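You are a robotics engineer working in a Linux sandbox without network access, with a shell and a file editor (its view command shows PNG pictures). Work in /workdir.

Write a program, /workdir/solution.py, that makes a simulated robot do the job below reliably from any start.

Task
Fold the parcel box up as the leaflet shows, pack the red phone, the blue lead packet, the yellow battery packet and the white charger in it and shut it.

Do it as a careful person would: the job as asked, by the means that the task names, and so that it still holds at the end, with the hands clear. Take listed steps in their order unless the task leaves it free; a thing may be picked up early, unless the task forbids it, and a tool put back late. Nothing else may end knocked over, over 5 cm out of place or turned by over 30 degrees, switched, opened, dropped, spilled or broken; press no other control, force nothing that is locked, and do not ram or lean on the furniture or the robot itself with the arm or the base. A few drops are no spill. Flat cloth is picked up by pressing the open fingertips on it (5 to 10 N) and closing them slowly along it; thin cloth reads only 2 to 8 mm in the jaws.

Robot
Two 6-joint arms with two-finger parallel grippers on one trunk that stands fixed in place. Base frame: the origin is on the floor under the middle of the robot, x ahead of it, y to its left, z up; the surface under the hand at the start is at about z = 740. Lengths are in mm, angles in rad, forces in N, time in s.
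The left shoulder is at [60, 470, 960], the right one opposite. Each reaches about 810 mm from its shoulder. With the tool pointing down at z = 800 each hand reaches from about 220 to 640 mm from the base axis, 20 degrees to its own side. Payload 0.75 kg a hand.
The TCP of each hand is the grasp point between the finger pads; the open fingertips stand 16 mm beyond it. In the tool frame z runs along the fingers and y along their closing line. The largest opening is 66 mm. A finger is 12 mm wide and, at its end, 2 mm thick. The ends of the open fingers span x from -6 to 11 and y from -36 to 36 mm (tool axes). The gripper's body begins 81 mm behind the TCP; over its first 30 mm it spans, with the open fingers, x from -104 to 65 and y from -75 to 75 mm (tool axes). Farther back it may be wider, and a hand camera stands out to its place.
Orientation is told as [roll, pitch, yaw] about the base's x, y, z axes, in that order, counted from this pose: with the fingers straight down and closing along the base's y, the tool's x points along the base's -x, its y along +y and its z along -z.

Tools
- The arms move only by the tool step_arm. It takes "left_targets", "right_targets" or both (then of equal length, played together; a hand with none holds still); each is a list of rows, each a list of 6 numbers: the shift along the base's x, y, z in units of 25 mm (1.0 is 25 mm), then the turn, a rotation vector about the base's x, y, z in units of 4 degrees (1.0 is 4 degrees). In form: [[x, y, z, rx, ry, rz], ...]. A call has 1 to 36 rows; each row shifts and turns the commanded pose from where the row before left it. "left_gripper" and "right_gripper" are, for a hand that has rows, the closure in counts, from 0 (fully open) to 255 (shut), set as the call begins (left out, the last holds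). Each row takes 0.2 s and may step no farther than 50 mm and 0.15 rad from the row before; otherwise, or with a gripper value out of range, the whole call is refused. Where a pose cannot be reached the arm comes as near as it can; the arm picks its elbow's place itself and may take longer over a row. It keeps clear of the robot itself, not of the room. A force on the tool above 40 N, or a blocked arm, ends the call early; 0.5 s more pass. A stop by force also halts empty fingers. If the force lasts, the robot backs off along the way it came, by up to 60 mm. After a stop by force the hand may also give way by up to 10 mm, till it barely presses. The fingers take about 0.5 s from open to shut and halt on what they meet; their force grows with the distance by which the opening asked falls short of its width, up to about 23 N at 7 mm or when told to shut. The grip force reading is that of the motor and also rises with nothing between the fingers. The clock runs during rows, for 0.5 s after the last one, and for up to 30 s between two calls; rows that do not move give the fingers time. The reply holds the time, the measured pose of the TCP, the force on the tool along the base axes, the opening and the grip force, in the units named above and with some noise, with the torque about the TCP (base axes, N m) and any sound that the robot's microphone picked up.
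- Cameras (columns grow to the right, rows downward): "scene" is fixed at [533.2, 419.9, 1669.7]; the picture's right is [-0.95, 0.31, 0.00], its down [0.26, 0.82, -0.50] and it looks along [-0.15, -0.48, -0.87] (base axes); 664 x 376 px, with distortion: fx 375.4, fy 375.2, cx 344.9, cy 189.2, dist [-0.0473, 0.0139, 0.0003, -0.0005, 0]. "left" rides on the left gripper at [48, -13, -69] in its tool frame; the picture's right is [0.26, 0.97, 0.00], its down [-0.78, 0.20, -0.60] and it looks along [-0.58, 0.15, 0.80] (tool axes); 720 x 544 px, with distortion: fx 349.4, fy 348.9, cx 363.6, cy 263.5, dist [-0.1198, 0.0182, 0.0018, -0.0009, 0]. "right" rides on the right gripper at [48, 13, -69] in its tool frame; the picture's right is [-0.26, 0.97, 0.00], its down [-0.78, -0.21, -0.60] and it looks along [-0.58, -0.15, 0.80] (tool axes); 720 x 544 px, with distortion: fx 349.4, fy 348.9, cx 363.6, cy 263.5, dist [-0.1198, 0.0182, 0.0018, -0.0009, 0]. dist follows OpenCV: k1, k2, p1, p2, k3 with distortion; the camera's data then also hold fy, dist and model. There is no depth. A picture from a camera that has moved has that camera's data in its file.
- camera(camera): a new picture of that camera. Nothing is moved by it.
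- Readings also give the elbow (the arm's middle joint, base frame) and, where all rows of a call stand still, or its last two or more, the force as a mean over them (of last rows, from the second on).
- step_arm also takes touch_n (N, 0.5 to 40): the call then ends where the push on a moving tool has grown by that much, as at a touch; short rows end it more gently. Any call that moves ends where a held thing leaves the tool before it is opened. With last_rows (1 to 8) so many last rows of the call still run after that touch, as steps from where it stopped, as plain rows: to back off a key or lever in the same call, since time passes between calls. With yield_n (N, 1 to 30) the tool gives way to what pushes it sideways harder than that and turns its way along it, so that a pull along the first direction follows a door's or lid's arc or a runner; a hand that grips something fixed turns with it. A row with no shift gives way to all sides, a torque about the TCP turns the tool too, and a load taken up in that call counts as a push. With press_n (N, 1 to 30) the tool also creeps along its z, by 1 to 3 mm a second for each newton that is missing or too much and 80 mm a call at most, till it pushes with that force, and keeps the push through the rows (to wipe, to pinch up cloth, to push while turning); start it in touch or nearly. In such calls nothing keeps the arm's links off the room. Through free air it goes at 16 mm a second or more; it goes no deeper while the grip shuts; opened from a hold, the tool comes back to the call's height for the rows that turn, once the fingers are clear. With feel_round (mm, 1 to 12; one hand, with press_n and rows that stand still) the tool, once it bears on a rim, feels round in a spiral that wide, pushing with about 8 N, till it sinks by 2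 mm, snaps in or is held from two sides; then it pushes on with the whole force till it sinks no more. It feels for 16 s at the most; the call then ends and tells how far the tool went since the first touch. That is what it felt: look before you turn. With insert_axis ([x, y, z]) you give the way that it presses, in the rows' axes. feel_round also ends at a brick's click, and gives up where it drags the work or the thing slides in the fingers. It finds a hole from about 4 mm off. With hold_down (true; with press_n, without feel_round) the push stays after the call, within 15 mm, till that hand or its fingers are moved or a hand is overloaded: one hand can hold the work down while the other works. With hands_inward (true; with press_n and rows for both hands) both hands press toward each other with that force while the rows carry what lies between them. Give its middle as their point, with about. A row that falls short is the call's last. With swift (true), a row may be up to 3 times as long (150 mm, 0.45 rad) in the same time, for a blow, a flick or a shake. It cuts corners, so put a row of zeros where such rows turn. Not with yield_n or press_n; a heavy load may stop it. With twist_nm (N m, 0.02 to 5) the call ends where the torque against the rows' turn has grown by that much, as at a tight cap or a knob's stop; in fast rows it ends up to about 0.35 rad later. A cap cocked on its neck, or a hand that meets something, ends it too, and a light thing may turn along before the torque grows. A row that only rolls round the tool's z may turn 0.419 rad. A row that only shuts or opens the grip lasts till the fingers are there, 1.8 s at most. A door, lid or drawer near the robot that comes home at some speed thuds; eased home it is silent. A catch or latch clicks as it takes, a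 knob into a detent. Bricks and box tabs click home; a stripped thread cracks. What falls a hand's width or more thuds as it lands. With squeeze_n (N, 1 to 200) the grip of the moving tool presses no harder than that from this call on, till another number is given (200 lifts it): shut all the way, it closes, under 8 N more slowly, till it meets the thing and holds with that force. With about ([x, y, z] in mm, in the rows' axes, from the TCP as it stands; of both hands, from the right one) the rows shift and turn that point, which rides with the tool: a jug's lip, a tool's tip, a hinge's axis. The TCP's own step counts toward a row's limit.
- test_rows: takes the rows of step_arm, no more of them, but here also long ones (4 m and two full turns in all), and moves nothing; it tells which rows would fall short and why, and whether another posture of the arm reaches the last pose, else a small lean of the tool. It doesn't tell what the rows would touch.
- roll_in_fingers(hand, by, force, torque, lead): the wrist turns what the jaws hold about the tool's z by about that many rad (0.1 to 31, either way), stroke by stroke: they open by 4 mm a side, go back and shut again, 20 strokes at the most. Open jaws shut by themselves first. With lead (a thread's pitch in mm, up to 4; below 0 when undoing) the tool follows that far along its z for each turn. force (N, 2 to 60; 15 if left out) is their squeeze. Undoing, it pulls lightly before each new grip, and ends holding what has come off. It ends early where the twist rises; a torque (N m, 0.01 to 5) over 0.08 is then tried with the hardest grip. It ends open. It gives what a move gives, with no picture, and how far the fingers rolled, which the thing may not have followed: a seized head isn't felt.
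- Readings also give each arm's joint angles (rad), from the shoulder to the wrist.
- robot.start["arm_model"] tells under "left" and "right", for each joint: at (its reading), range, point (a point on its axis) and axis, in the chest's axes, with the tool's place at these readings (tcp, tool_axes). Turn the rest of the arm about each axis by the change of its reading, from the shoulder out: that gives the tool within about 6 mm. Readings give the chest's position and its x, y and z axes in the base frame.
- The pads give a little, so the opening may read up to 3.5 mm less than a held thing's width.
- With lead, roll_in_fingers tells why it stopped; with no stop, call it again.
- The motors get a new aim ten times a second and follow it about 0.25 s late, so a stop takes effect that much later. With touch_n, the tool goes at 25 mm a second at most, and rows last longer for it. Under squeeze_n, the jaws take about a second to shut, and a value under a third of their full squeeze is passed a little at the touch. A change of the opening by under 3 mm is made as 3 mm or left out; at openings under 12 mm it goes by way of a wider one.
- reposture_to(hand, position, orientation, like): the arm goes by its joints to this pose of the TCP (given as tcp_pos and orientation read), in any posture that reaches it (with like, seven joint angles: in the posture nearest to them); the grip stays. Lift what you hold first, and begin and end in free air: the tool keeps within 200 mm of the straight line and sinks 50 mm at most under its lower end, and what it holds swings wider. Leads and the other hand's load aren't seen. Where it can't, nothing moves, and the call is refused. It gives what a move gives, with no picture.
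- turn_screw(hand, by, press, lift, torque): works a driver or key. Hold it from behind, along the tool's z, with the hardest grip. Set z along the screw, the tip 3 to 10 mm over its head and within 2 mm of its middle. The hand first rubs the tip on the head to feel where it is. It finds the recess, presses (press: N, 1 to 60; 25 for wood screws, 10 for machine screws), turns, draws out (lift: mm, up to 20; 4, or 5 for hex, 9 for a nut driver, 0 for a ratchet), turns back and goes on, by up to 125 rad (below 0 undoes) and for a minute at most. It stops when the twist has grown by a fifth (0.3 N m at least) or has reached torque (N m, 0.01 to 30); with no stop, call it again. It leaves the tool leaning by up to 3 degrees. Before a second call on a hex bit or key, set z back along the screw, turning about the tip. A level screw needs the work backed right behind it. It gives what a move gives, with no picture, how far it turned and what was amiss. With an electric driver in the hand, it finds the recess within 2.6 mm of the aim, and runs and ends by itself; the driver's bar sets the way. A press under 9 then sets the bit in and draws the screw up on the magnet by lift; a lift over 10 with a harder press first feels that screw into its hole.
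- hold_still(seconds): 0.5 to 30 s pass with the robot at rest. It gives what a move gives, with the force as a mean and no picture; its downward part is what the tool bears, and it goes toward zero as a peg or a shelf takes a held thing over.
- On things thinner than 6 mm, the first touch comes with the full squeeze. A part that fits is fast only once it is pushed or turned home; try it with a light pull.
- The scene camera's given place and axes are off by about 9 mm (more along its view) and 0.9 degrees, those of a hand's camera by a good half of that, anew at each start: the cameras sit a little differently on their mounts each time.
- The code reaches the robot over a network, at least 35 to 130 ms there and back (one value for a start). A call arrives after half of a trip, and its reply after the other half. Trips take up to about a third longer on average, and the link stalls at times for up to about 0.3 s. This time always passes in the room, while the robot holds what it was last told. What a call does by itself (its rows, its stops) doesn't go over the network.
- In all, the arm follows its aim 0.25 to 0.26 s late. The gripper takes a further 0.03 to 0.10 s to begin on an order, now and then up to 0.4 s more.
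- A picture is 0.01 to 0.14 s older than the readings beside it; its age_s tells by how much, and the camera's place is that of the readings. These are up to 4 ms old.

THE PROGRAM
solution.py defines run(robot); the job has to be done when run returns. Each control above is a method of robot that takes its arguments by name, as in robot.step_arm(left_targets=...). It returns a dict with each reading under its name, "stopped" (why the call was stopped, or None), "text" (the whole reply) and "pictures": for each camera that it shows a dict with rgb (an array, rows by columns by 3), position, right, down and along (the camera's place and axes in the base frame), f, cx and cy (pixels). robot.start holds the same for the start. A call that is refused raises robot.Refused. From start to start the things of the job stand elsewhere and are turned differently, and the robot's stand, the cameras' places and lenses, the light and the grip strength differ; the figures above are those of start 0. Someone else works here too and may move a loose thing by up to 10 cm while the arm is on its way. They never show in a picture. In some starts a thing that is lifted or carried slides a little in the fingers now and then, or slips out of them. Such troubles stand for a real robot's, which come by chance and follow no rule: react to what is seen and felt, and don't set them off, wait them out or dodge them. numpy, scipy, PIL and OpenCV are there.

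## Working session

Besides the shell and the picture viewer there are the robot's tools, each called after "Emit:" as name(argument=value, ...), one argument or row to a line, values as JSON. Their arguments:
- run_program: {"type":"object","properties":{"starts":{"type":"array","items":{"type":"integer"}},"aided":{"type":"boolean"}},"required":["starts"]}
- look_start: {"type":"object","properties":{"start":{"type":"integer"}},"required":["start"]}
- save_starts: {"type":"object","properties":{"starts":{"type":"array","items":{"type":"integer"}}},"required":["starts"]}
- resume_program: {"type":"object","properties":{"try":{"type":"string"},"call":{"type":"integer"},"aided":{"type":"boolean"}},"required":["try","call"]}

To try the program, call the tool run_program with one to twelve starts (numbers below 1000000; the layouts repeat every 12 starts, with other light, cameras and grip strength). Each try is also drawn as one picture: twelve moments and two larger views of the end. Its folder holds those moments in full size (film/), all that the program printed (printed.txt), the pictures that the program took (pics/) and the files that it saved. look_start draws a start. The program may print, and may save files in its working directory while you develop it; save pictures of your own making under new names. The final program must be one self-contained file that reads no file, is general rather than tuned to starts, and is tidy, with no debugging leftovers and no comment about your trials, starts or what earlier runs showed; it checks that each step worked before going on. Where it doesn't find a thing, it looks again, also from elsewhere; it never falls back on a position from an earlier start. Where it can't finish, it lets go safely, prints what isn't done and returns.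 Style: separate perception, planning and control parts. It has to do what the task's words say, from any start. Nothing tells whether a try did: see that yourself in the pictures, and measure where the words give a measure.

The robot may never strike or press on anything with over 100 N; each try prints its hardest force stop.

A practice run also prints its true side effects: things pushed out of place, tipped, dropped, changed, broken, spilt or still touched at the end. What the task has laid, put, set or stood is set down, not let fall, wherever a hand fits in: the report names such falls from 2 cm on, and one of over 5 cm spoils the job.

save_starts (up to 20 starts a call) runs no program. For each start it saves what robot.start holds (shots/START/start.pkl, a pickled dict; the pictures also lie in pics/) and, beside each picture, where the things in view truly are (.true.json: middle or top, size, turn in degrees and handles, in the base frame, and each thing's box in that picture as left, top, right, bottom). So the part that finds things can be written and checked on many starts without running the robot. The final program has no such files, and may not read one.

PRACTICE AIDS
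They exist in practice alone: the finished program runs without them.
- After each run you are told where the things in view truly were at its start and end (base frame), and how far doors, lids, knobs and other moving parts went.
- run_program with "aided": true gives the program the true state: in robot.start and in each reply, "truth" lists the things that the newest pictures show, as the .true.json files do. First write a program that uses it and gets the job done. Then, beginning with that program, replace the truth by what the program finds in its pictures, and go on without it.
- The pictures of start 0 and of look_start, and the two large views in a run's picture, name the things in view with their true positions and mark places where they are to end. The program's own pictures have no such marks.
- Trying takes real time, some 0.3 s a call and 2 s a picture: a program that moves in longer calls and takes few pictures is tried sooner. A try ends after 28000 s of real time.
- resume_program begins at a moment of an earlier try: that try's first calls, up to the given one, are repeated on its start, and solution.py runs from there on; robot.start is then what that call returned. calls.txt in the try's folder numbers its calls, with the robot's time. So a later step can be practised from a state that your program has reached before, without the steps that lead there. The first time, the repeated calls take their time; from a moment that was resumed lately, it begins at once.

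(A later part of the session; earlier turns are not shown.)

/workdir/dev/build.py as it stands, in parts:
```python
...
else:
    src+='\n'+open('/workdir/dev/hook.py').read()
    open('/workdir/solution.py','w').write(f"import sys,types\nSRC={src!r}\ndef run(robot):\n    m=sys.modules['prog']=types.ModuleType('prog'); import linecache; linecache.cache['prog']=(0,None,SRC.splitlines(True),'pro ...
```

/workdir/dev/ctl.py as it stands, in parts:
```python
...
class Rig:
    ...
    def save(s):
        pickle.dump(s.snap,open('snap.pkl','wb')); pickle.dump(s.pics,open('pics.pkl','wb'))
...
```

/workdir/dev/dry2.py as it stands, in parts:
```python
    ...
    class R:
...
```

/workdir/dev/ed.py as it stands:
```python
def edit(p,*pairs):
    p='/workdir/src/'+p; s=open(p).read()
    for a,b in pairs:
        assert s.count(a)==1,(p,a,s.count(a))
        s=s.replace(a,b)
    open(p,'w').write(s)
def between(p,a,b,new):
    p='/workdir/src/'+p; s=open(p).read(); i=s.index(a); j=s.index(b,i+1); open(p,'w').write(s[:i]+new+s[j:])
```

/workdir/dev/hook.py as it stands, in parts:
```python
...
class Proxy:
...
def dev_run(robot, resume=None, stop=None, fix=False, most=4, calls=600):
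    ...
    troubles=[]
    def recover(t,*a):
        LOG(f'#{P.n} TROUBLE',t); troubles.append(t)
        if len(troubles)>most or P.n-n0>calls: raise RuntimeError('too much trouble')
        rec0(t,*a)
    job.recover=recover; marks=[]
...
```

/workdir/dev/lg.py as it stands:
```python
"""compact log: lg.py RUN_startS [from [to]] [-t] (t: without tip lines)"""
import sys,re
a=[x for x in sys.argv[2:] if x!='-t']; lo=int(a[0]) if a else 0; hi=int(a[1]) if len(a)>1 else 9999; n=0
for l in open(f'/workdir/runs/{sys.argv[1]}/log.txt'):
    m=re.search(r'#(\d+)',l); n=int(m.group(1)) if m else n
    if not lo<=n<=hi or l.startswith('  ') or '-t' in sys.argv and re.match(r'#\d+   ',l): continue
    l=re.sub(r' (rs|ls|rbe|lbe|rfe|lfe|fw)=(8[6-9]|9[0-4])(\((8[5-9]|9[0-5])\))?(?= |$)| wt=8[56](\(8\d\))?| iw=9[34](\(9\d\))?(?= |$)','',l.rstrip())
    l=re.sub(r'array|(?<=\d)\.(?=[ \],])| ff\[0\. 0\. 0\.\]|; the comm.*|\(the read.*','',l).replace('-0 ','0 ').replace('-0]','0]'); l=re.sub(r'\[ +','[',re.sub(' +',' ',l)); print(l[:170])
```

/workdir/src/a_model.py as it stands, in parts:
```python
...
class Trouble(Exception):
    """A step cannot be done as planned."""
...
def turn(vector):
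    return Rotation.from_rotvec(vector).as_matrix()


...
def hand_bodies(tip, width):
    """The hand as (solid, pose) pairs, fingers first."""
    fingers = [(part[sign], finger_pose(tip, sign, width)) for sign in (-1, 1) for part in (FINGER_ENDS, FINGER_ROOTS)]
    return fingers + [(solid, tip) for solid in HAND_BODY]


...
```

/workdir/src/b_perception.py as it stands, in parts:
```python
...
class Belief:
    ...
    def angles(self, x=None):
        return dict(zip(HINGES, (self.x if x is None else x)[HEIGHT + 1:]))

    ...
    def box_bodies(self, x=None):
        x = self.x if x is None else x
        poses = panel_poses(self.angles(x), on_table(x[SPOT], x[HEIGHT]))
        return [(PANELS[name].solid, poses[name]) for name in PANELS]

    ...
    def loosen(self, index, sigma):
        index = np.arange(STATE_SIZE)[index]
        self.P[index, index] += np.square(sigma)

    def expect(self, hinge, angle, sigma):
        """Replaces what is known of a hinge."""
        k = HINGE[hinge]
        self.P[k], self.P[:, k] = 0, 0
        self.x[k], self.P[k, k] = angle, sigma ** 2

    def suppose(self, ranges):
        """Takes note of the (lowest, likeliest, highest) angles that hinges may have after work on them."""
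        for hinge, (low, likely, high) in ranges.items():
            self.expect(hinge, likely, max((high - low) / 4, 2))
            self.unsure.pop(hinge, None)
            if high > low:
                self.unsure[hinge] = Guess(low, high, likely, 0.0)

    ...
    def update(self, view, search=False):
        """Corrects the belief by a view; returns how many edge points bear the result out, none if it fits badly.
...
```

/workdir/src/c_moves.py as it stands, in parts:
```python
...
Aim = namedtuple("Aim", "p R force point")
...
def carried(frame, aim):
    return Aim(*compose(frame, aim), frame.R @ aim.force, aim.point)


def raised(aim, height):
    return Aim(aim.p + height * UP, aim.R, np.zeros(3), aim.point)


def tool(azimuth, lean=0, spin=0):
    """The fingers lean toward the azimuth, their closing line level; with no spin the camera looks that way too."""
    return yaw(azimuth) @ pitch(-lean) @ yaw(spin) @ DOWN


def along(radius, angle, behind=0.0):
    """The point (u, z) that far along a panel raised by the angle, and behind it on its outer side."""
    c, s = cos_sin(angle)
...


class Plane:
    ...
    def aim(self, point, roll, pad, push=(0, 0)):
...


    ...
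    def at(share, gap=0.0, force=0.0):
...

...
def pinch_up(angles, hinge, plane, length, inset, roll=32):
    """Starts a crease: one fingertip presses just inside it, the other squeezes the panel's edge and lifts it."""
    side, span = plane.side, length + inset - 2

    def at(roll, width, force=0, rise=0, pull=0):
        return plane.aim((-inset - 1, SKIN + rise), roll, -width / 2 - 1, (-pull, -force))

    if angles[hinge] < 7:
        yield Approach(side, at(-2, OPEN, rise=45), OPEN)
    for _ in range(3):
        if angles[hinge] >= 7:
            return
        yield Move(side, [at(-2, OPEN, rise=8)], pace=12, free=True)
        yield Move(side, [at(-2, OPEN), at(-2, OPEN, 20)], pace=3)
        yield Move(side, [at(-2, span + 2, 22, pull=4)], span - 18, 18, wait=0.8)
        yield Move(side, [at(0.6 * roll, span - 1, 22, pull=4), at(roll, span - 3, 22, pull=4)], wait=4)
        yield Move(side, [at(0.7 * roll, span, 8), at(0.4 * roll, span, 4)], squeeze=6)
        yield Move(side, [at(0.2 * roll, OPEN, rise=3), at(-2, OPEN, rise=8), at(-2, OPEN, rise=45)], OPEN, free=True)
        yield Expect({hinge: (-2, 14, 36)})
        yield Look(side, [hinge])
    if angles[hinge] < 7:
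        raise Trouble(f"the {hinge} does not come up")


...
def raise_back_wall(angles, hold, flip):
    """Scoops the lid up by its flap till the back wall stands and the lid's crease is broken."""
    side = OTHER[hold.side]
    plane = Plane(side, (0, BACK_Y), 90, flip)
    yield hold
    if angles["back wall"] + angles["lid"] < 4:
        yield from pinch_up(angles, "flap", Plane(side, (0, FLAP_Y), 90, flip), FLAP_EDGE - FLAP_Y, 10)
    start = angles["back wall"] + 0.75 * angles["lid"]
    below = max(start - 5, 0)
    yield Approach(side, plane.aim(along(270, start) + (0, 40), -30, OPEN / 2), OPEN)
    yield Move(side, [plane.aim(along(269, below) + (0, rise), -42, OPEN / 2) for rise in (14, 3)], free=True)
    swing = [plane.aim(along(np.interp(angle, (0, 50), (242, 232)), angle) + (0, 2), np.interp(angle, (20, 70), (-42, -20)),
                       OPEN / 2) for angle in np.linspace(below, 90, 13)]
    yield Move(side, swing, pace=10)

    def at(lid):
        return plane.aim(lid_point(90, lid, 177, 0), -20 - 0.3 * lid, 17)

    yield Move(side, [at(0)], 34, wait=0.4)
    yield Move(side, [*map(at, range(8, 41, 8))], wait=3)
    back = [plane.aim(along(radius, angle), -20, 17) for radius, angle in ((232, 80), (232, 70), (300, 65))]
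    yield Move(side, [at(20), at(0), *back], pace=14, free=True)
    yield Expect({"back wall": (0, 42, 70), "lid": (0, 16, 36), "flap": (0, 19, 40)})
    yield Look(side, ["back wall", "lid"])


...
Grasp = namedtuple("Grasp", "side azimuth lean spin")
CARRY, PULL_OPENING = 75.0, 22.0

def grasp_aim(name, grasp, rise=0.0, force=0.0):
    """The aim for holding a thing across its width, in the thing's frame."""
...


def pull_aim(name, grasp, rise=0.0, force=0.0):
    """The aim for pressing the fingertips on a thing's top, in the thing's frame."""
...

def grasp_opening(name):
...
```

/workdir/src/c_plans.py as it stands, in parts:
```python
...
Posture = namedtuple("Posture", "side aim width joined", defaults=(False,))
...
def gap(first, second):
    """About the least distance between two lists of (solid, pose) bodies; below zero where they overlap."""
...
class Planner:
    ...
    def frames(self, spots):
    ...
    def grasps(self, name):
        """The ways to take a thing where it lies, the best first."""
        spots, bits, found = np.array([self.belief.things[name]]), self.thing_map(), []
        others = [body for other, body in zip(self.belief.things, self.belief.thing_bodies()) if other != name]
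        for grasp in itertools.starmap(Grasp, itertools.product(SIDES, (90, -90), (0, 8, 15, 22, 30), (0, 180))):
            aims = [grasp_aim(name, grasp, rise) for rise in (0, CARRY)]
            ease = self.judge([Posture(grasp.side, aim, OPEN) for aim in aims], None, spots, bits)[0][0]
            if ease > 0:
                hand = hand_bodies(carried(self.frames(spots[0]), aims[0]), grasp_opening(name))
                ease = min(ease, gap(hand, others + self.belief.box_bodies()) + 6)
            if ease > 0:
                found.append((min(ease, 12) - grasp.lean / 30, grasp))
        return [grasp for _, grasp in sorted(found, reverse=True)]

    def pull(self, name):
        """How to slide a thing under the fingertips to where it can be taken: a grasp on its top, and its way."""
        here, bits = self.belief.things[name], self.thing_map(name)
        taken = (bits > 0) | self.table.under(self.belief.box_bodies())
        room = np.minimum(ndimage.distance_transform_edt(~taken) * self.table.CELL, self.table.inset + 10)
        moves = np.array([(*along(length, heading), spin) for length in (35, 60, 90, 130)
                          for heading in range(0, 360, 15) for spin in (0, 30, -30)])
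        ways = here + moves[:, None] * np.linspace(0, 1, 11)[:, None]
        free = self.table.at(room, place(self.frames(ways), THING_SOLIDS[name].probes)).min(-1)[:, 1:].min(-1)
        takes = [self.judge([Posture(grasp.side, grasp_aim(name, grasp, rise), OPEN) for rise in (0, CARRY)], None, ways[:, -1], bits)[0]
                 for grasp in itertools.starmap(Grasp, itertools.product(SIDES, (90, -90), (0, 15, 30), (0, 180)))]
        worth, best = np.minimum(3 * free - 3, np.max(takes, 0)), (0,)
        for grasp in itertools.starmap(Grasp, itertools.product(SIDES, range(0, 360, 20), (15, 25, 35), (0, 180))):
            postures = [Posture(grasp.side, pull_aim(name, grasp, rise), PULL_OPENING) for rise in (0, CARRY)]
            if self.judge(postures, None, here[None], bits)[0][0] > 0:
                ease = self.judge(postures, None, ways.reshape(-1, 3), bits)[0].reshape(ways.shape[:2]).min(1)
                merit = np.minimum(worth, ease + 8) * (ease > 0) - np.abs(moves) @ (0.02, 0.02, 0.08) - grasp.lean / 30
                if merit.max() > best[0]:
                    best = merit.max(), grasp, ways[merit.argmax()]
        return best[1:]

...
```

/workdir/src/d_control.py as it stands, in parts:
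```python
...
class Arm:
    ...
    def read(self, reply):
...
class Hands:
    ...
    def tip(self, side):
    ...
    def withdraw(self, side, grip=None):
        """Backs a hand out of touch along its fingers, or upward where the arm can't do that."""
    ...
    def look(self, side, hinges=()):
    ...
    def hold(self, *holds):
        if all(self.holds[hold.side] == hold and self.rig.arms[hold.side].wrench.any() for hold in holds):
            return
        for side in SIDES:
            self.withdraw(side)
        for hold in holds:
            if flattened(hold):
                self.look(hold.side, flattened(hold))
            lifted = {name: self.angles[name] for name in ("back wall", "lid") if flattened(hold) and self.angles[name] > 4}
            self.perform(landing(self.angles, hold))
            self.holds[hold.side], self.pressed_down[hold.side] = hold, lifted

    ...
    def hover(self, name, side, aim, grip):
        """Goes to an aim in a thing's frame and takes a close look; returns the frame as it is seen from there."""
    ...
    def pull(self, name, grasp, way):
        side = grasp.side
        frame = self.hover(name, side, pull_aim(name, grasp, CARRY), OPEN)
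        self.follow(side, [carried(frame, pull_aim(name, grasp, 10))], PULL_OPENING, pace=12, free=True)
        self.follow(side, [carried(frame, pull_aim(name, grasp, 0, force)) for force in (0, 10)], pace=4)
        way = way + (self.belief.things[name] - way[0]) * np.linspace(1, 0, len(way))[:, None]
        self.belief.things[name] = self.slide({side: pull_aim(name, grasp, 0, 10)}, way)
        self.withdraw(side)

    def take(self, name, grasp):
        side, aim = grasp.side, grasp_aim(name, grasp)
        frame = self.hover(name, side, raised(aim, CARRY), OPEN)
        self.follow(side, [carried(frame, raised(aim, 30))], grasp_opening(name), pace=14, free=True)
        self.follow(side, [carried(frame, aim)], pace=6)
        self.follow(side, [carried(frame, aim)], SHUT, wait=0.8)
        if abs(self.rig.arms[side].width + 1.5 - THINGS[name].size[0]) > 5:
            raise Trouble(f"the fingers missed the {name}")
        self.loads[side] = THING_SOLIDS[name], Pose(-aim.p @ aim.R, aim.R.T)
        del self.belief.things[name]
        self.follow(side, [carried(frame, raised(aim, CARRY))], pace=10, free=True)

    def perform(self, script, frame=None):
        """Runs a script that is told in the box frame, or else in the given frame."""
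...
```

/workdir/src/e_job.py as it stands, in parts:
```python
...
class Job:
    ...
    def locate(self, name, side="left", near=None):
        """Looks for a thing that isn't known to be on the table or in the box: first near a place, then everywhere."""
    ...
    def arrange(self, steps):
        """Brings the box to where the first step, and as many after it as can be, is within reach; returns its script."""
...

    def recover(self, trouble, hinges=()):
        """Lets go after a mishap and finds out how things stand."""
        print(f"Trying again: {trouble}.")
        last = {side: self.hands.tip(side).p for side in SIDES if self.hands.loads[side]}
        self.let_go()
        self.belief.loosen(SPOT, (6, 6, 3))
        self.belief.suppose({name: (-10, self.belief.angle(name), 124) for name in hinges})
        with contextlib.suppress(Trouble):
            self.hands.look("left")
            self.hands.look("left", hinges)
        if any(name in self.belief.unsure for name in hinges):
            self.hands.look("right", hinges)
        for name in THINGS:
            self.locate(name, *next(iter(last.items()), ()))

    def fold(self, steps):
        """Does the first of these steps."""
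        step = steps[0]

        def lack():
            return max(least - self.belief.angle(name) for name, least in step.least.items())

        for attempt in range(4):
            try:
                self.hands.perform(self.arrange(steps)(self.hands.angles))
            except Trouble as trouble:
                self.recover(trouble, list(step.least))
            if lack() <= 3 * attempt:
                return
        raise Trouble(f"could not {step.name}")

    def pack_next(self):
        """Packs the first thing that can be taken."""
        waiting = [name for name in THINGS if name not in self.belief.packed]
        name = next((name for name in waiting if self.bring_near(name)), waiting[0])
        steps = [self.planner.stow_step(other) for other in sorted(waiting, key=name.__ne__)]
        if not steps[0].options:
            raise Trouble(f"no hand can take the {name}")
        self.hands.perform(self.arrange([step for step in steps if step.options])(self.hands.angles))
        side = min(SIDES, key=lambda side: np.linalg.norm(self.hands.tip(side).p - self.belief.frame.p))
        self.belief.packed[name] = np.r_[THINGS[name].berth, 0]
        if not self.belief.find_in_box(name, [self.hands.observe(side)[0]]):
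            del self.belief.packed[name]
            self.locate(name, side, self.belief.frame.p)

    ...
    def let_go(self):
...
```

```bash
cd /workdir; python dev/lg.py 058_start0 37 | grep -v '^prog\|^$\|find_in_box\|look' | cut -c1-135 | tail -14; sed -n '252,345p' src/b_perception.py | grep -v '^$'; python - <<'E'
from PIL import Image
import glob
f=sorted(glob.glob('/workdir/runs/058_start0/pics/*.png')); print([x[-14:] for x in f])
E
```

```text
#38 find_on_table ('red phone', False, None, None, ([639.0, 120.0, 748.0], 115.0, 0))
#40 find_on_table ('red phone', True, ([635, 121, 116]), None, ([639.0, 120.0, 748.0], 115.0, 0))
#42 find_on_table ('red phone', False, ([635, 121, 116]), None, ([639.0, 120.0, 748.0], 115.0, 0))
#42 TROUBLE the red phone is no longer where it was
#50 find_on_table ('red phone', False, None, None, ([639.0, 120.0, 748.0], 115.0, 0))
#52 find_on_table ('red phone', True, ([632, 123, 114]), None, ([639.0, 120.0, 748.0], 115.0, 0))
#54 find_on_table ('red phone', True, ([634, 119, 116]), None, ([639.0, 120.0, 748.0], 115.0, 0))
#55 l [100 -417 28] e[1 0 0] F[9 7 3] w22 g0
#56 l [98 -417 18] e[-1 0 0] F[-7 -6 12] ff[0 0 -10] w22 g0
#59 l [147 -402 90] e[1 -1 -1] F[-10 -9 -3] w22 g0
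#59 TROUBLE no hand can take the red phone
FAILED Traceback (most recent call last):
== end #67 t246
def plain_grey(view):
    light = cv2.GaussianBlur(view.light, (0, 0), 1.2)
    slope = np.hypot(*np.gradient(light))
    warm, green = (cv2.GaussianBlur(image, (0, 0), 2) for image in (view.warm, view.green))
    grey = (np.abs(warm - 0.005) < 0.045) & (np.abs(green) < 0.022) & ~view.hidden
    return shrink(grey & (slope < 0.018), 1)
def thing_colour(view, name):
    """+1 where a pixel has the thing's colour, -1 where it has not, 0 where it doesn't tell."""
    if name == "white charger":
        grey = (np.abs(view.warm - 0.01) < 0.08) & (np.abs(view.green) < 0.03) & ~view.hidden
        ground = grey | (view.card() > 0)
        around = [cv2.blur(image.astype("f4"), (151, 151)) for image in (view.light * ground, ground)]
        excess = view.light - around[0] / np.maximum(around[1], 1e-3)
        evidence = np.where(grey, np.clip((excess - 0.09) / 0.06, -1, 1), -1)
    elif name == "blue lead packet":
        evidence = np.clip((-view.warm - 0.08) / 0.05, -1, 1)
    elif name == "yellow battery packet":
        evidence = np.clip(np.minimum(view.warm - 0.2, view.green - 0.05) / 0.03, -1, 1)
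    else:
        faint = ndimage.label(shrink(grow((view.warm > 0.02) & (view.green < -0.022), 2), 2))[0]
        strong = np.bincount(faint[(view.warm > 0.13) & (view.green < -0.08)], minlength=faint.max() + 1)
        evidence = np.where((faint > 0) & (strong > 30)[faint], 1.0, -1.0)
    filled = np.zeros(view.shape, np.uint8)
    blobs = shrink(grow((evidence > 0.3) & ~view.hidden, 2), 2).astype(np.uint8)
    outlines = cv2.findContours(blobs, cv2.RETR_EXTERNAL, cv2.CHAIN_APPROX_SIMPLE)[0]
    for outline in outlines:
        cv2.fillConvexPoly(filled, cv2.convexHull(outline), 1)
    return np.where(filled, 1.0, evidence) * ~view.hidden
class ThingFinder:
    """Matches one thing's shape to its colour in one view."""
    def __init__(self, name, view, camera, height):
        self.name, self.view, self.camera, self.height = name, view, camera, height
        self.evidence = thing_colour(view, name)
        self.coarse = cv2.blur(self.evidence, (2, 2))[::2, ::2]
        self.sides = np.maximum(self.coarse, 0 if name == "white charger" else -1)
    def masks(self, spot):
        pose = on_table(spot, self.height)
        return [self.view.covered(self.camera, [(solids[self.name], pose)], 2) for solids in (THING_TOPS, THING_SOLIDS)]
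    def score(self, spot):
        top, whole = self.masks(spot)
        return self.coarse[top].sum() + 0.6 * self.sides[whole & ~top].sum()
    def quality(self, spot):
        """How well (up to 1) the thing fits there, and how much of its top is in sight."""
        top, whole = self.masks(spot)
        corners = place(on_table(spot, self.height), THING_TOPS[self.name].points)
        uv, depth = self.view.project(self.camera, corners)
        shown = (self.view.shows(uv) & (depth > 50)).mean()
        if shown < 0.3 or top.sum() < 20:
            return 0.0, 0.0
        beside = grow(whole, 5) & ~grow(whole, 1)
        return self.coarse[top & (self.coarse != 0)].mean() - 1.5 * (self.coarse[beside] > 0).mean(), shown
    def refine(self, spot):
        return climb(self.score, spot, [(3, 3, 4), (1, 1, 1.5)])[0]
    def candidates(self, allowed):
        width, length, tall = THINGS[self.name].size
        labels = ndimage.label(self.evidence > 0.3)[0]
        areas = np.bincount(labels.ravel())
        for blob in np.flatnonzero(areas[1:] > 150) + 1:
            ray = self.view.rays(self.camera, np.argwhere(labels == blob).mean(0)[::-1])
            depth = (self.height + 0.75 * tall - self.camera.p[2]) / min(ray[2], -1e-3)
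            middle = self.camera.p + depth * ray
            if 0.15 < areas[blob] * depth ** 2 / (width * length * self.view.focal.prod()) < 3.5 and allowed(middle):
                starts = sorted(([*middle[:2], angle] for angle in range(0, 180, 20)), key=self.score)[-2:]
                yield max((self.refine(climb(self.score, start, [(8, 8, 10)])[0]) for start in starts), key=self.score)
def find_thing(name, sightings, height, allowed):
    """The spot of a thing at this height that the (view, camera) sightings agree on best, or None."""
    finders = [ThingFinder(name, view, camera, height) for view, camera in sightings]
    best, most = None, 0.1
    for finder in finders:
        for spot in finder.candidates(allowed):
            quality, shown = finder.quality(spot)
            if quality < 0.5:
                continue
            merit = 0.0
            for other in finders:
                if other.quality(spot)[1]:
                    agreement, part = other.quality(other.refine(spot))
                    merit += max(agreement - 0.5, -0.3) * part
            merit *= quality * shown ** 2 * (300 / np.linalg.norm(finder.camera.p - [*spot[:2], height])) ** 0.5
            if merit > most:
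                best, most = spot, merit
    return best
['s/000_left.png', '/000_right.png', '/000_scene.png', '/003_right.png', '/005_right.png', '/008_right.png', 's/010_left.png', 's/013_left.png', 's/015_left.png', 's/018_left.png', 's/021_left.png', 's/022_left.png', 's/024_left.png', 's/025_left.png', 's/028_left.png', 's/030_left.png', 's/033_left.png', 's/034_left.png', 's/036_left.png', 's/037_left.png', 's/040_left.png', 's/043_left.png', 's/045_left.png', 's/048_left.png', 's/050_left.png', 's/053_left.png', 's/054_left.png', 's/056_left.png', 's/057_left.png', 's/060_left.png', 's/063_left.png', 's/065_left.png', 's/068_left.png', 's/075_left.png', 's/076_left.png', 's/079_left.png', 's/081_left.png', 's/083_left.png']
```

```bash
cd /workdir; python - <<'E'
from PIL import Image
W=Image.new('RGB',(1200,453))
for k,f in enumerate(('021_left','083_left')): W.paste(Image.open(f'/workdir/runs/058_start0/pics/{f}.png').resize((600,453)),(600*k,0))
W.save('/workdir/w/a.png')
E
sed -n '677,702p' src/b_perception.py
```

```text
    def find_on_table(self, name, views):
        """Looks for a thing on the table, beside the box and the other things; returns whether it was seen."""
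        others = [body for other, body in zip(self.things, self.thing_bodies()) if other != name] + self.box_bodies()[:1]

        def allowed(point):
            free = all(solid.distance((point * [1, 1, 0] + [0, 0, pose.p[2]] - pose.p) @ pose.R) > 8 for solid, pose in others)
            return free and self.table.at(self.table.inset, point) > -50

        spot = find_thing(name, self.sightings(views), self.x[HEIGHT], allowed)
        if spot is not None:
            before = self.things.get(name, spot)[2]
            self.things[name] = np.r_[spot[:2], before + wrap(2 * (spot[2] - before)) / 2]
        return spot is not None

    def find_in_box(self, name, views):
        """Looks for a thing on the floor of the box; returns whether it was seen."""
        frame = self.frame

        def allowed(point):
            return (np.abs((point - frame.p) @ frame.R)[:2] < (SIDE_X, BACK_Y)).all()

        spot = find_thing(name, self.sightings(views), self.x[HEIGHT] + CARD, allowed)
        if spot is not None:
            self.packed[name] = np.r_[(spot[:2] - frame.p[:2]) @ frame.R[:2, :2], spot[2] - self.spot[2]]
            self.things.pop(name, None)
        return spot is not None
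```

View /workdir/w/a.png

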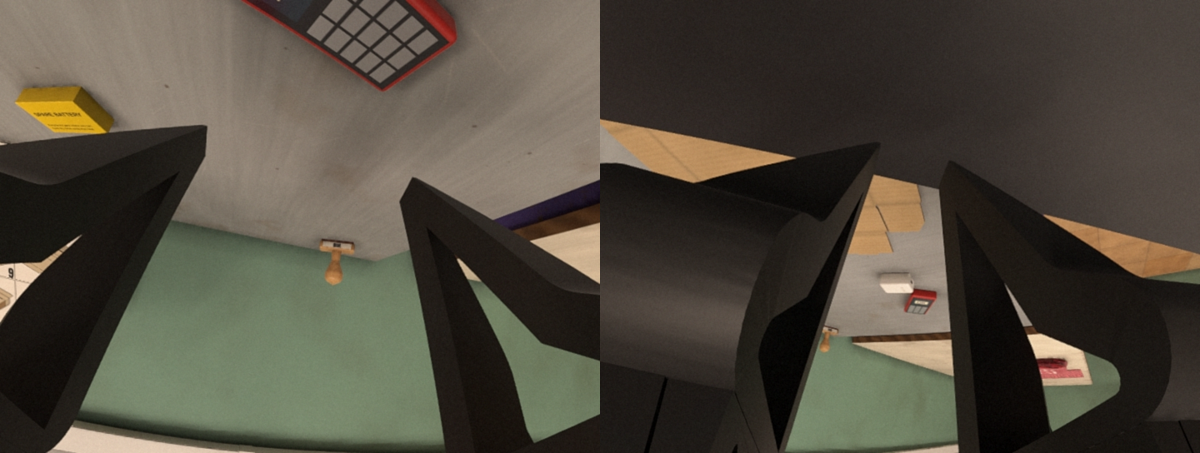

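```bash
cd /workdir; for s in 1 2 3 4 5 6 7 8 9 10 11; do python dev/lg.py 058_start$s | grep 'ff\[.*-22\] w[0-9]* g' | grep -v 'w0 g' | awk 'NR%2==0' | sed 's/.*F\[\([^]]*\)\].*/\1/' | awk '{printf "%d ", sqrt($1*$1+$2*$2+$3*$3)}'; echo; done | tr '\n' '|'; echo; python dev/lg.py 058_start5 271 290 | cut -c1-120; for s in 2 7 10; do python dev/lg.py 058_start$s | grep -A8 '== 10' | tail -2 | cut -c1-100; done
```

```text
32 11 30 |33 12 17 28 25 27 14 |36 17 29 |36 18 29 29 25 14 |35 18 33 32 34 23 |32 16 29 32 29 26 15 |31 19 33 33 35 19 |38 20 35 |35 17 35 |33 16 30 29 32 19 |35 17 31 |
#271 r [-3 306 18] e[0 3 1] F[10 14 28] ff[0 -4 -22] w48 g14
#272 r [-3 312 11] e[0 4 2] F[-1 3 2] ff[0 0 -4] w47 g4
#273 r [-3 314 47] e[0 0 1] F[2 0 -5] w66 g0
#274 look r ok d[6 2 0] wt=82(86) iw=97(93) flap=16 lbe=87(84)
#276 look r ok d[5 3 -1] wt=82(86) iw=97(93) flap=16
#277 r [0 326 26] e[3 0 0] F[11 2 9] w65 g0
#278 ! stopped in row 4 (right hand): the force on the tool passed its limit at 40 N 
#278 TROUBLE stopped in row 4 (right hand): the force on the tool passed its limit at 40 N 
#279 l [5 -38 75] e[1 -1 -4] F[-6 7 -4] w66 g0
#280 r [-1 385 89] e[3 7 -3] F[3 -1 -5] w66 g0
#281 look l ok d[2 0 0] wt=82(86) iw=97(93) flap=16
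#282 look l ok d[2 0 0] wt=82(86) iw=97(93) flap=16
#284 look l ok d[1 -3 0] wt=82(85) iw=97(93) flap=16
#286 look l ok d[1 -2 0] wt=82(85) iw=97(93) flap=16
#287 l [1 8 8] e[1 -2 -4] F[4 -4 3] w66 g0
#288 l [-1 9 4] e[-1 -1 1] F[-5 8 20] ff[0 0 -19] w66 g0
#288 hold [('left', 'base', 0, 8, 90, 33, 180)] [421 -14 180]
#290 look r ok d[4 2 0] wt=82(85) iw=97(93) flap=16
#305 r [-3 312 2] e[0 -2 1] F[-3 -2 24] ff[0 0 -20] w66 g0
#306 r [-3 308 2] e[0 -1 1] F[4 6 24] ff[0 -4 -22] w58 g17
#226 r [-2 313 2] e[1 -1 1] F[4 1 24] ff[0 0 -20] w66 g0
#227 r [-2 309 2] e[2 -1 0] F[12 10 28] ff[0 -4 -22] w57 g17
#285 r [-3 313 2] e[0 0 1] F[-4 0 24] ff[0 0 -20] w66 g0
#286 r [-3 309 2] e[0 -1 1] F[2 6 25] ff[0 -4 -22] w57 g16
```

```bash
cd /workdir; cat > w/e.py <<'E'
exec(open('/workdir/dev/ed.py').read())
edit('c_moves.py',('[at(0.6 * roll, span - 1, 22, pull=4), at(roll, span - 3, 22, pull=4)]','[at(0.6 * roll, span - 1, 20, pull=4), at(roll, span - 3, 18, pull=3)]'),
('''    below = max(start - 5, 0)
''','''    below, clear = max(start - 5, 0), np.clip(along(20, angles["flap"])[1], 2, 6)
'''),('for rise in (14, 3)], free=True)','for rise in (14, clear + 1)], free=True)'),
('''angle) + (0, 2), np.interp(angle, (20, 70), (-42, -20)),
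                       OPEN / 2) for angle in''','''angle) + (0, clear),
                       np.interp(angle, (20, 70), (-42, -20)), OPEN / 2) for angle in'''),
('''def tool(azimuth''','''def backed(aim, distance):
    return Aim(aim.p - distance * aim.R[:, 2], aim.R, np.zeros(3), aim.point)


def tool(azimuth'''))
edit('d_control.py',('self.hover(name, side, pull_aim(name, grasp, CARRY), OPEN)','self.hover(name, side, backed(pull_aim(name, grasp), HOVER), OPEN)'),
('self.hover(name, side, raised(aim, CARRY), OPEN)','self.hover(name, side, backed(aim, HOVER), OPEN)'),
('[carried(frame, raised(aim, 30))], grasp_opening','[carried(frame, backed(aim, 34))], grasp_opening'))
edit('c_moves.py',('CARRY, PULL_OPENING = 75.0, 22.0','CARRY, HOVER, PULL_OPENING = 75.0, 85.0, 22.0'))
edit('c_plans.py',('''            aims = [grasp_aim(name, grasp, rise) for rise in (0, CARRY)]
            ease''','''            aims = [grasp_aim(name, grasp), grasp_aim(name, grasp, CARRY), backed(grasp_aim(name, grasp), HOVER)]
            ease'''),
('''                hand = hand_bodies(carried(self.frames(spots[0]), aims[0]), grasp_opening(name))
                ease = min(ease, gap(hand, others + self.belief.box_bodies()) + 6)''','''                hands = [hand_bodies(carried(self.frames(spots[0]), aim), grasp_opening(name)) for aim in aims[::2]]
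                ease = min(ease, gap(sum(hands, []), others + self.belief.box_bodies()) + 6)'''),
('''            postures = [Posture(grasp.side, pull_aim(name, grasp, rise), PULL_OPENING) for rise in (0, CARRY)]
''','''            postures = [Posture(grasp.side, backed(pull_aim(name, grasp), away), PULL_OPENING) for away in (0, HOVER)]
'''))
between('e_job.py','    def recover(','    def pack_next(','''    def recover(self, trouble, hinges=()):
        """Lets go after a mishap and finds out how things stand; returns whether these hinges could be made out."""
        print(f"Trying again: {trouble}.")
        last = {side: self.hands.tip(side).p for side in SIDES if self.hands.loads[side]}
        self.let_go()
        self.belief.loosen(SPOT, (6, 6, 3))
        self.belief.suppose({name: (-10, self.belief.angle(name), 124) for name in hinges})
        for side, names in (("left", ()), ("left", hinges), ("right", hinges)):
            if names or side == "left":
                with contextlib.suppress(Trouble):
                    self.hands.look(side, names)
        for name in THINGS:
            self.locate(name, *next(iter(last.items()), ()))
        guesses = {name: self.belief.unsure.pop(name).angle for name in hinges if name in self.belief.unsure}
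        for name, angle in guesses.items():
            self.belief.expect(name, angle, 8)
        return not guesses

    def fold(self, steps):
        """Does the first of these steps."""
        step = steps[0]
        for attempt in range(5):
            try:
                self.hands.perform(self.arrange(steps)(self.hands.angles))
            except Trouble as trouble:
                if not self.recover(trouble, list(step.least)):
                    continue
            if all(self.belief.angle(name) >= least - min(3 * attempt, 6) for name, least in step.least.items()):
                return
        raise Trouble(f"could not {step.name}")

''')
edit('e_job.py',('''        for side in SIDES:
            self.hands.withdraw(side, OPEN)
            self.hands.loads[side] = None
''','''        """Opens the hands and backs them away; one that is in the other's way gets a second turn."""
        for side in SIDES * 2:
            with contextlib.suppress(Stopped):
                self.hands.withdraw(side, OPEN)
            self.hands.loads[side] = None
'''),
('''        for side, names in (("left", ()), ("left", hinges), ("right", hinges)):
            if names or side == "left":
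                with contextlib.suppress(Trouble):
                    self.hands.look(side, names)
''','''        for side, names in [("left", ())] + [(side, hinges) for side in SIDES if hinges]:
            with contextlib.suppress(Trouble):
                self.hands.look(side, names)
'''),
('''            self.belief.expect(name, angle, 8)
        return''','''            self.belief.expect(name, angle, 8)
        self.hands.angles.update(guesses)
        return'''))
s=open('/workdir/dev/hook.py').read()
s=s.replace("        rec0(t,*a)","        return rec0(t,*a)")
open('/workdir/dev/hook.py','w').write(s)
E
python w/e.py;  python dev/build.py dev 'most=7,calls=850'; (for s in "0 1 2 3 4 5" "6 7 8 9 10 11"; do OMP_NUM_THREADS=1 python dev/dry2.py $s > w/dry_${s:0:1}.txt 2>&1 & done; wait); cat w/dry_0.txt w/dry_6.txt | grep -v '^  drag\|^  aside\|gap/room' | cut -c1-150; sed -n '1,/^== 0/p' w/dry_0.txt | cut -c1-120
```

```text
== 0 [ 300. -148.  115.] calls 363 rows 4301 pics 89 t42
  pull red phone ('left', 200, 35, 0) [638. 121. 116.] -> [608. 104.  86.]
== 1 [442. -50. 190.] calls 96 rows 1109 pics 26 t15
FAIL crease the inner wall: there is no place on the table at which the hands can crease the inner wall
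== 2 [356. -37. 162.] calls 355 rows 3951 pics 93 t38
== 3 [ 404. -123.  206.] calls 316 rows 3410 pics 83 t28
== 4 [417. -31. 153.] calls 299 rows 3422 pics 81 t22
== 5 [ 349. -114.  190.] calls 379 rows 4116 pics 100 t57
== 6 [ 348. -172.  182.] calls 314 rows 3519 pics 82 t34
== 7 [380.  -5. 188.] calls 303 rows 3436 pics 84 t26
== 8 [ 385. -166.  166.] calls 354 rows 4005 pics 89 t49
  pull yellow battery packet ('left', 140, 15, 180) [567. 117. 138.] -> [507. 117. 138.]
== 9 [439. -56. 178.] calls 301 rows 3446 pics 83 t24
== 10 [ 450. -157.  210.] calls 305 rows 3304 pics 82 t25
== 11 [ 430. -115.  178.] calls 321 rows 3572 pics 83 t30
== 0 [ 300. -148.  115.] calls 363 rows 4301 pics 89 t42
  pull red phone ('left', 200, 35, 0) [638. 121. 116.] -> [608. 104.  86.]
  aside red phone [638. 121. 116.] -> [680. 260.  90.]
  aside blue lead packet [549. 208.  30.] -> [660. 360.  90.]
  aside yellow battery packet [ 607. -122.  151.] -> [ 300. -480.    0.]
  aside white charger [527.  48.  28.] -> [560. 260.   0.]
  drag l front wall60,-110 az225 l15 s0 + r left side-130,0 az225 l30 s0 -> [433.  -2. 172.]
  drag r base60,0 az180 l0 s0 -> [380. -55. 172.]
  drag l base0,0 az90 l15 s180 -> [428.  35. 172.]
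  drag l base60,0 az0 l0 s0 -> [416. -25. 172.]
  drag r base0,0 az45 l0 s0 -> [392.   5. 172.]
  drag r back wall60,115 az90 l0 s0 -> [464. 110. 172.]
fold in the left wing t1 gap/room [ 5. 28.]
  drag r back wall60,115 az90 l0 s0 -> [404.  35. 172.]
== 1 [442. -50. 190.] calls 96 rows 1109 pics 26 t15
  drag l inner wall60,-170 az270 l0 s0 + r lid0,170 az270 l0 s0 -> [ 416. -130.  185.]
  drag r base0,0 az270 l0 s0 -> [368. -85. 185.]
FAIL crease the inner wall: there is no place on the table at which the hands can crease the inner wall
== 2 [356. -37. 162.] calls 355 rows 3951 pics 93 t38
  aside red phone [319. 237.  72.] -> [340. 500.  90.]
  aside yellow battery packet [575. 292.  94.] -> [600. 320.  60.]
  aside white charger [442. 218. 138.] -> [520. 420. 150.]
  drag l base60,0 az225 l0 s0 + r lid-60,250 az270 l0 s0 -> [428. 110. 185.]
  drag r back wall60,115 az90 l0 s0 -> [ 416. -145.  185.]
  drag r base0,0 az270 l0 s0 -> [ 356. -100.  185.]
  drag r base0,0 az270 l0 s0 -> [ 332. -100.  185.]
  drag r base0,0 az270 l15 s0 -> [428. -10. 185.]
  drag r back wall-60,115 az90 l0 s0 -> [416.  20. 185.]
  drag r back wall60,115 az90 l0 s0 -> [404.  95. 185.]
fold in the right wing t2 gap/room [ 5.  25.7]
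  drag l back wall60,115 az270 l0 s0 -> [380.  80. 185.]
fold in the left wing t2 gap/room [ 5. 16.]
== 3 [ 404. -123.  206.] calls 316 rows 3410 pics 83 t28
  drag l front wall60,-110 az180 l0 s0 + r lid0,170 az270 l0 s0 -> [ 428. -130.  180.]
  aside red phone [285. 128.  68.] -> [320. 340. 120.]
  aside yellow battery packet [459. 171. 153.] -> [460. 400. 120.]
  drag r base0,0 az270 l0 s0 -> [416. -25. 180.]
  drag r base-60,0 az180 l15 s180 -> [392.   5. 180.]
  drag r back wall60,115 az90 l0 s0 -> [416.  95. 180.]
fold in the right wing t3 gap/room [ 5. 18.]
  drag l back wall60,115 az90 l0 s0 -> [392.  80. 180.]
== 4 [417. -31. 153.] calls 299 rows 3422 pics 81 t22
  drag l inner wall60,-170 az225 l0 s0 + r lid0,170 az270 l0 s0 -> [ 416. -130.  185.]
  drag r base0,0 az270 l0 s0 -> [416. -40. 185.]
  drag r base-60,0 az180 l15 s0 -> [380. -10. 185.]
  drag r back wall60,115 az90 l0 s0 -> [392.  80. 185.]
fold in the left wing t1 gap/room [ 5.  77.3]
== 5 [ 349. -114.  190.] calls 379 rows 4116 pics 100 t57
  aside yellow battery packet [460. 106.  34.] -> [480. 180.  60.]
  drag l inner wall-60,-170 az180 l15 s0 + r back wall-60,115 az270 l0 s0 -> [ 428. -100.  180.]
  drag r base0,0 az270 l0 s0 -> [ 404. -115.  180.]
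  drag r base0,0 az270 l0 s0 -> [344. -85. 180.]
  aside red phone [319. 161.  78.] -> [520. 300.  60.]
  aside yellow battery packet [480. 180.  60.] -> [600. 380.  60.]
  drag l inner wall-60,-170 az180 l0 s0 + r back wall-60,115 az270 l0 s0 -> [344.  50. 140.]
  drag l base0,0 az270 l0 s0 -> [344.  50. 140.]
  drag l base0,0 az270 l0 s0 -> [344.  50. 140.]
  drag l base0,0 az270 l0 s0 -> [344.  50. 140.]
  drag l base60,0 az180 l0 s0 + r lid-60,250 az45 l30 s180 -> [428. -10. 180.]
  drag r back wall-60,115 az90 l0 s0 -> [404.  20. 180.]
  drag r back wall60,115 az90 l0 s0 -> [404. 125. 180.]
fold in the right wing t3 gap/room [5.  6.5]
fold in the left wing t1 gap/room [ 5. 26.]
  drag l back wall60,115 az90 l0 s0 -> [368.  95. 180.]
```

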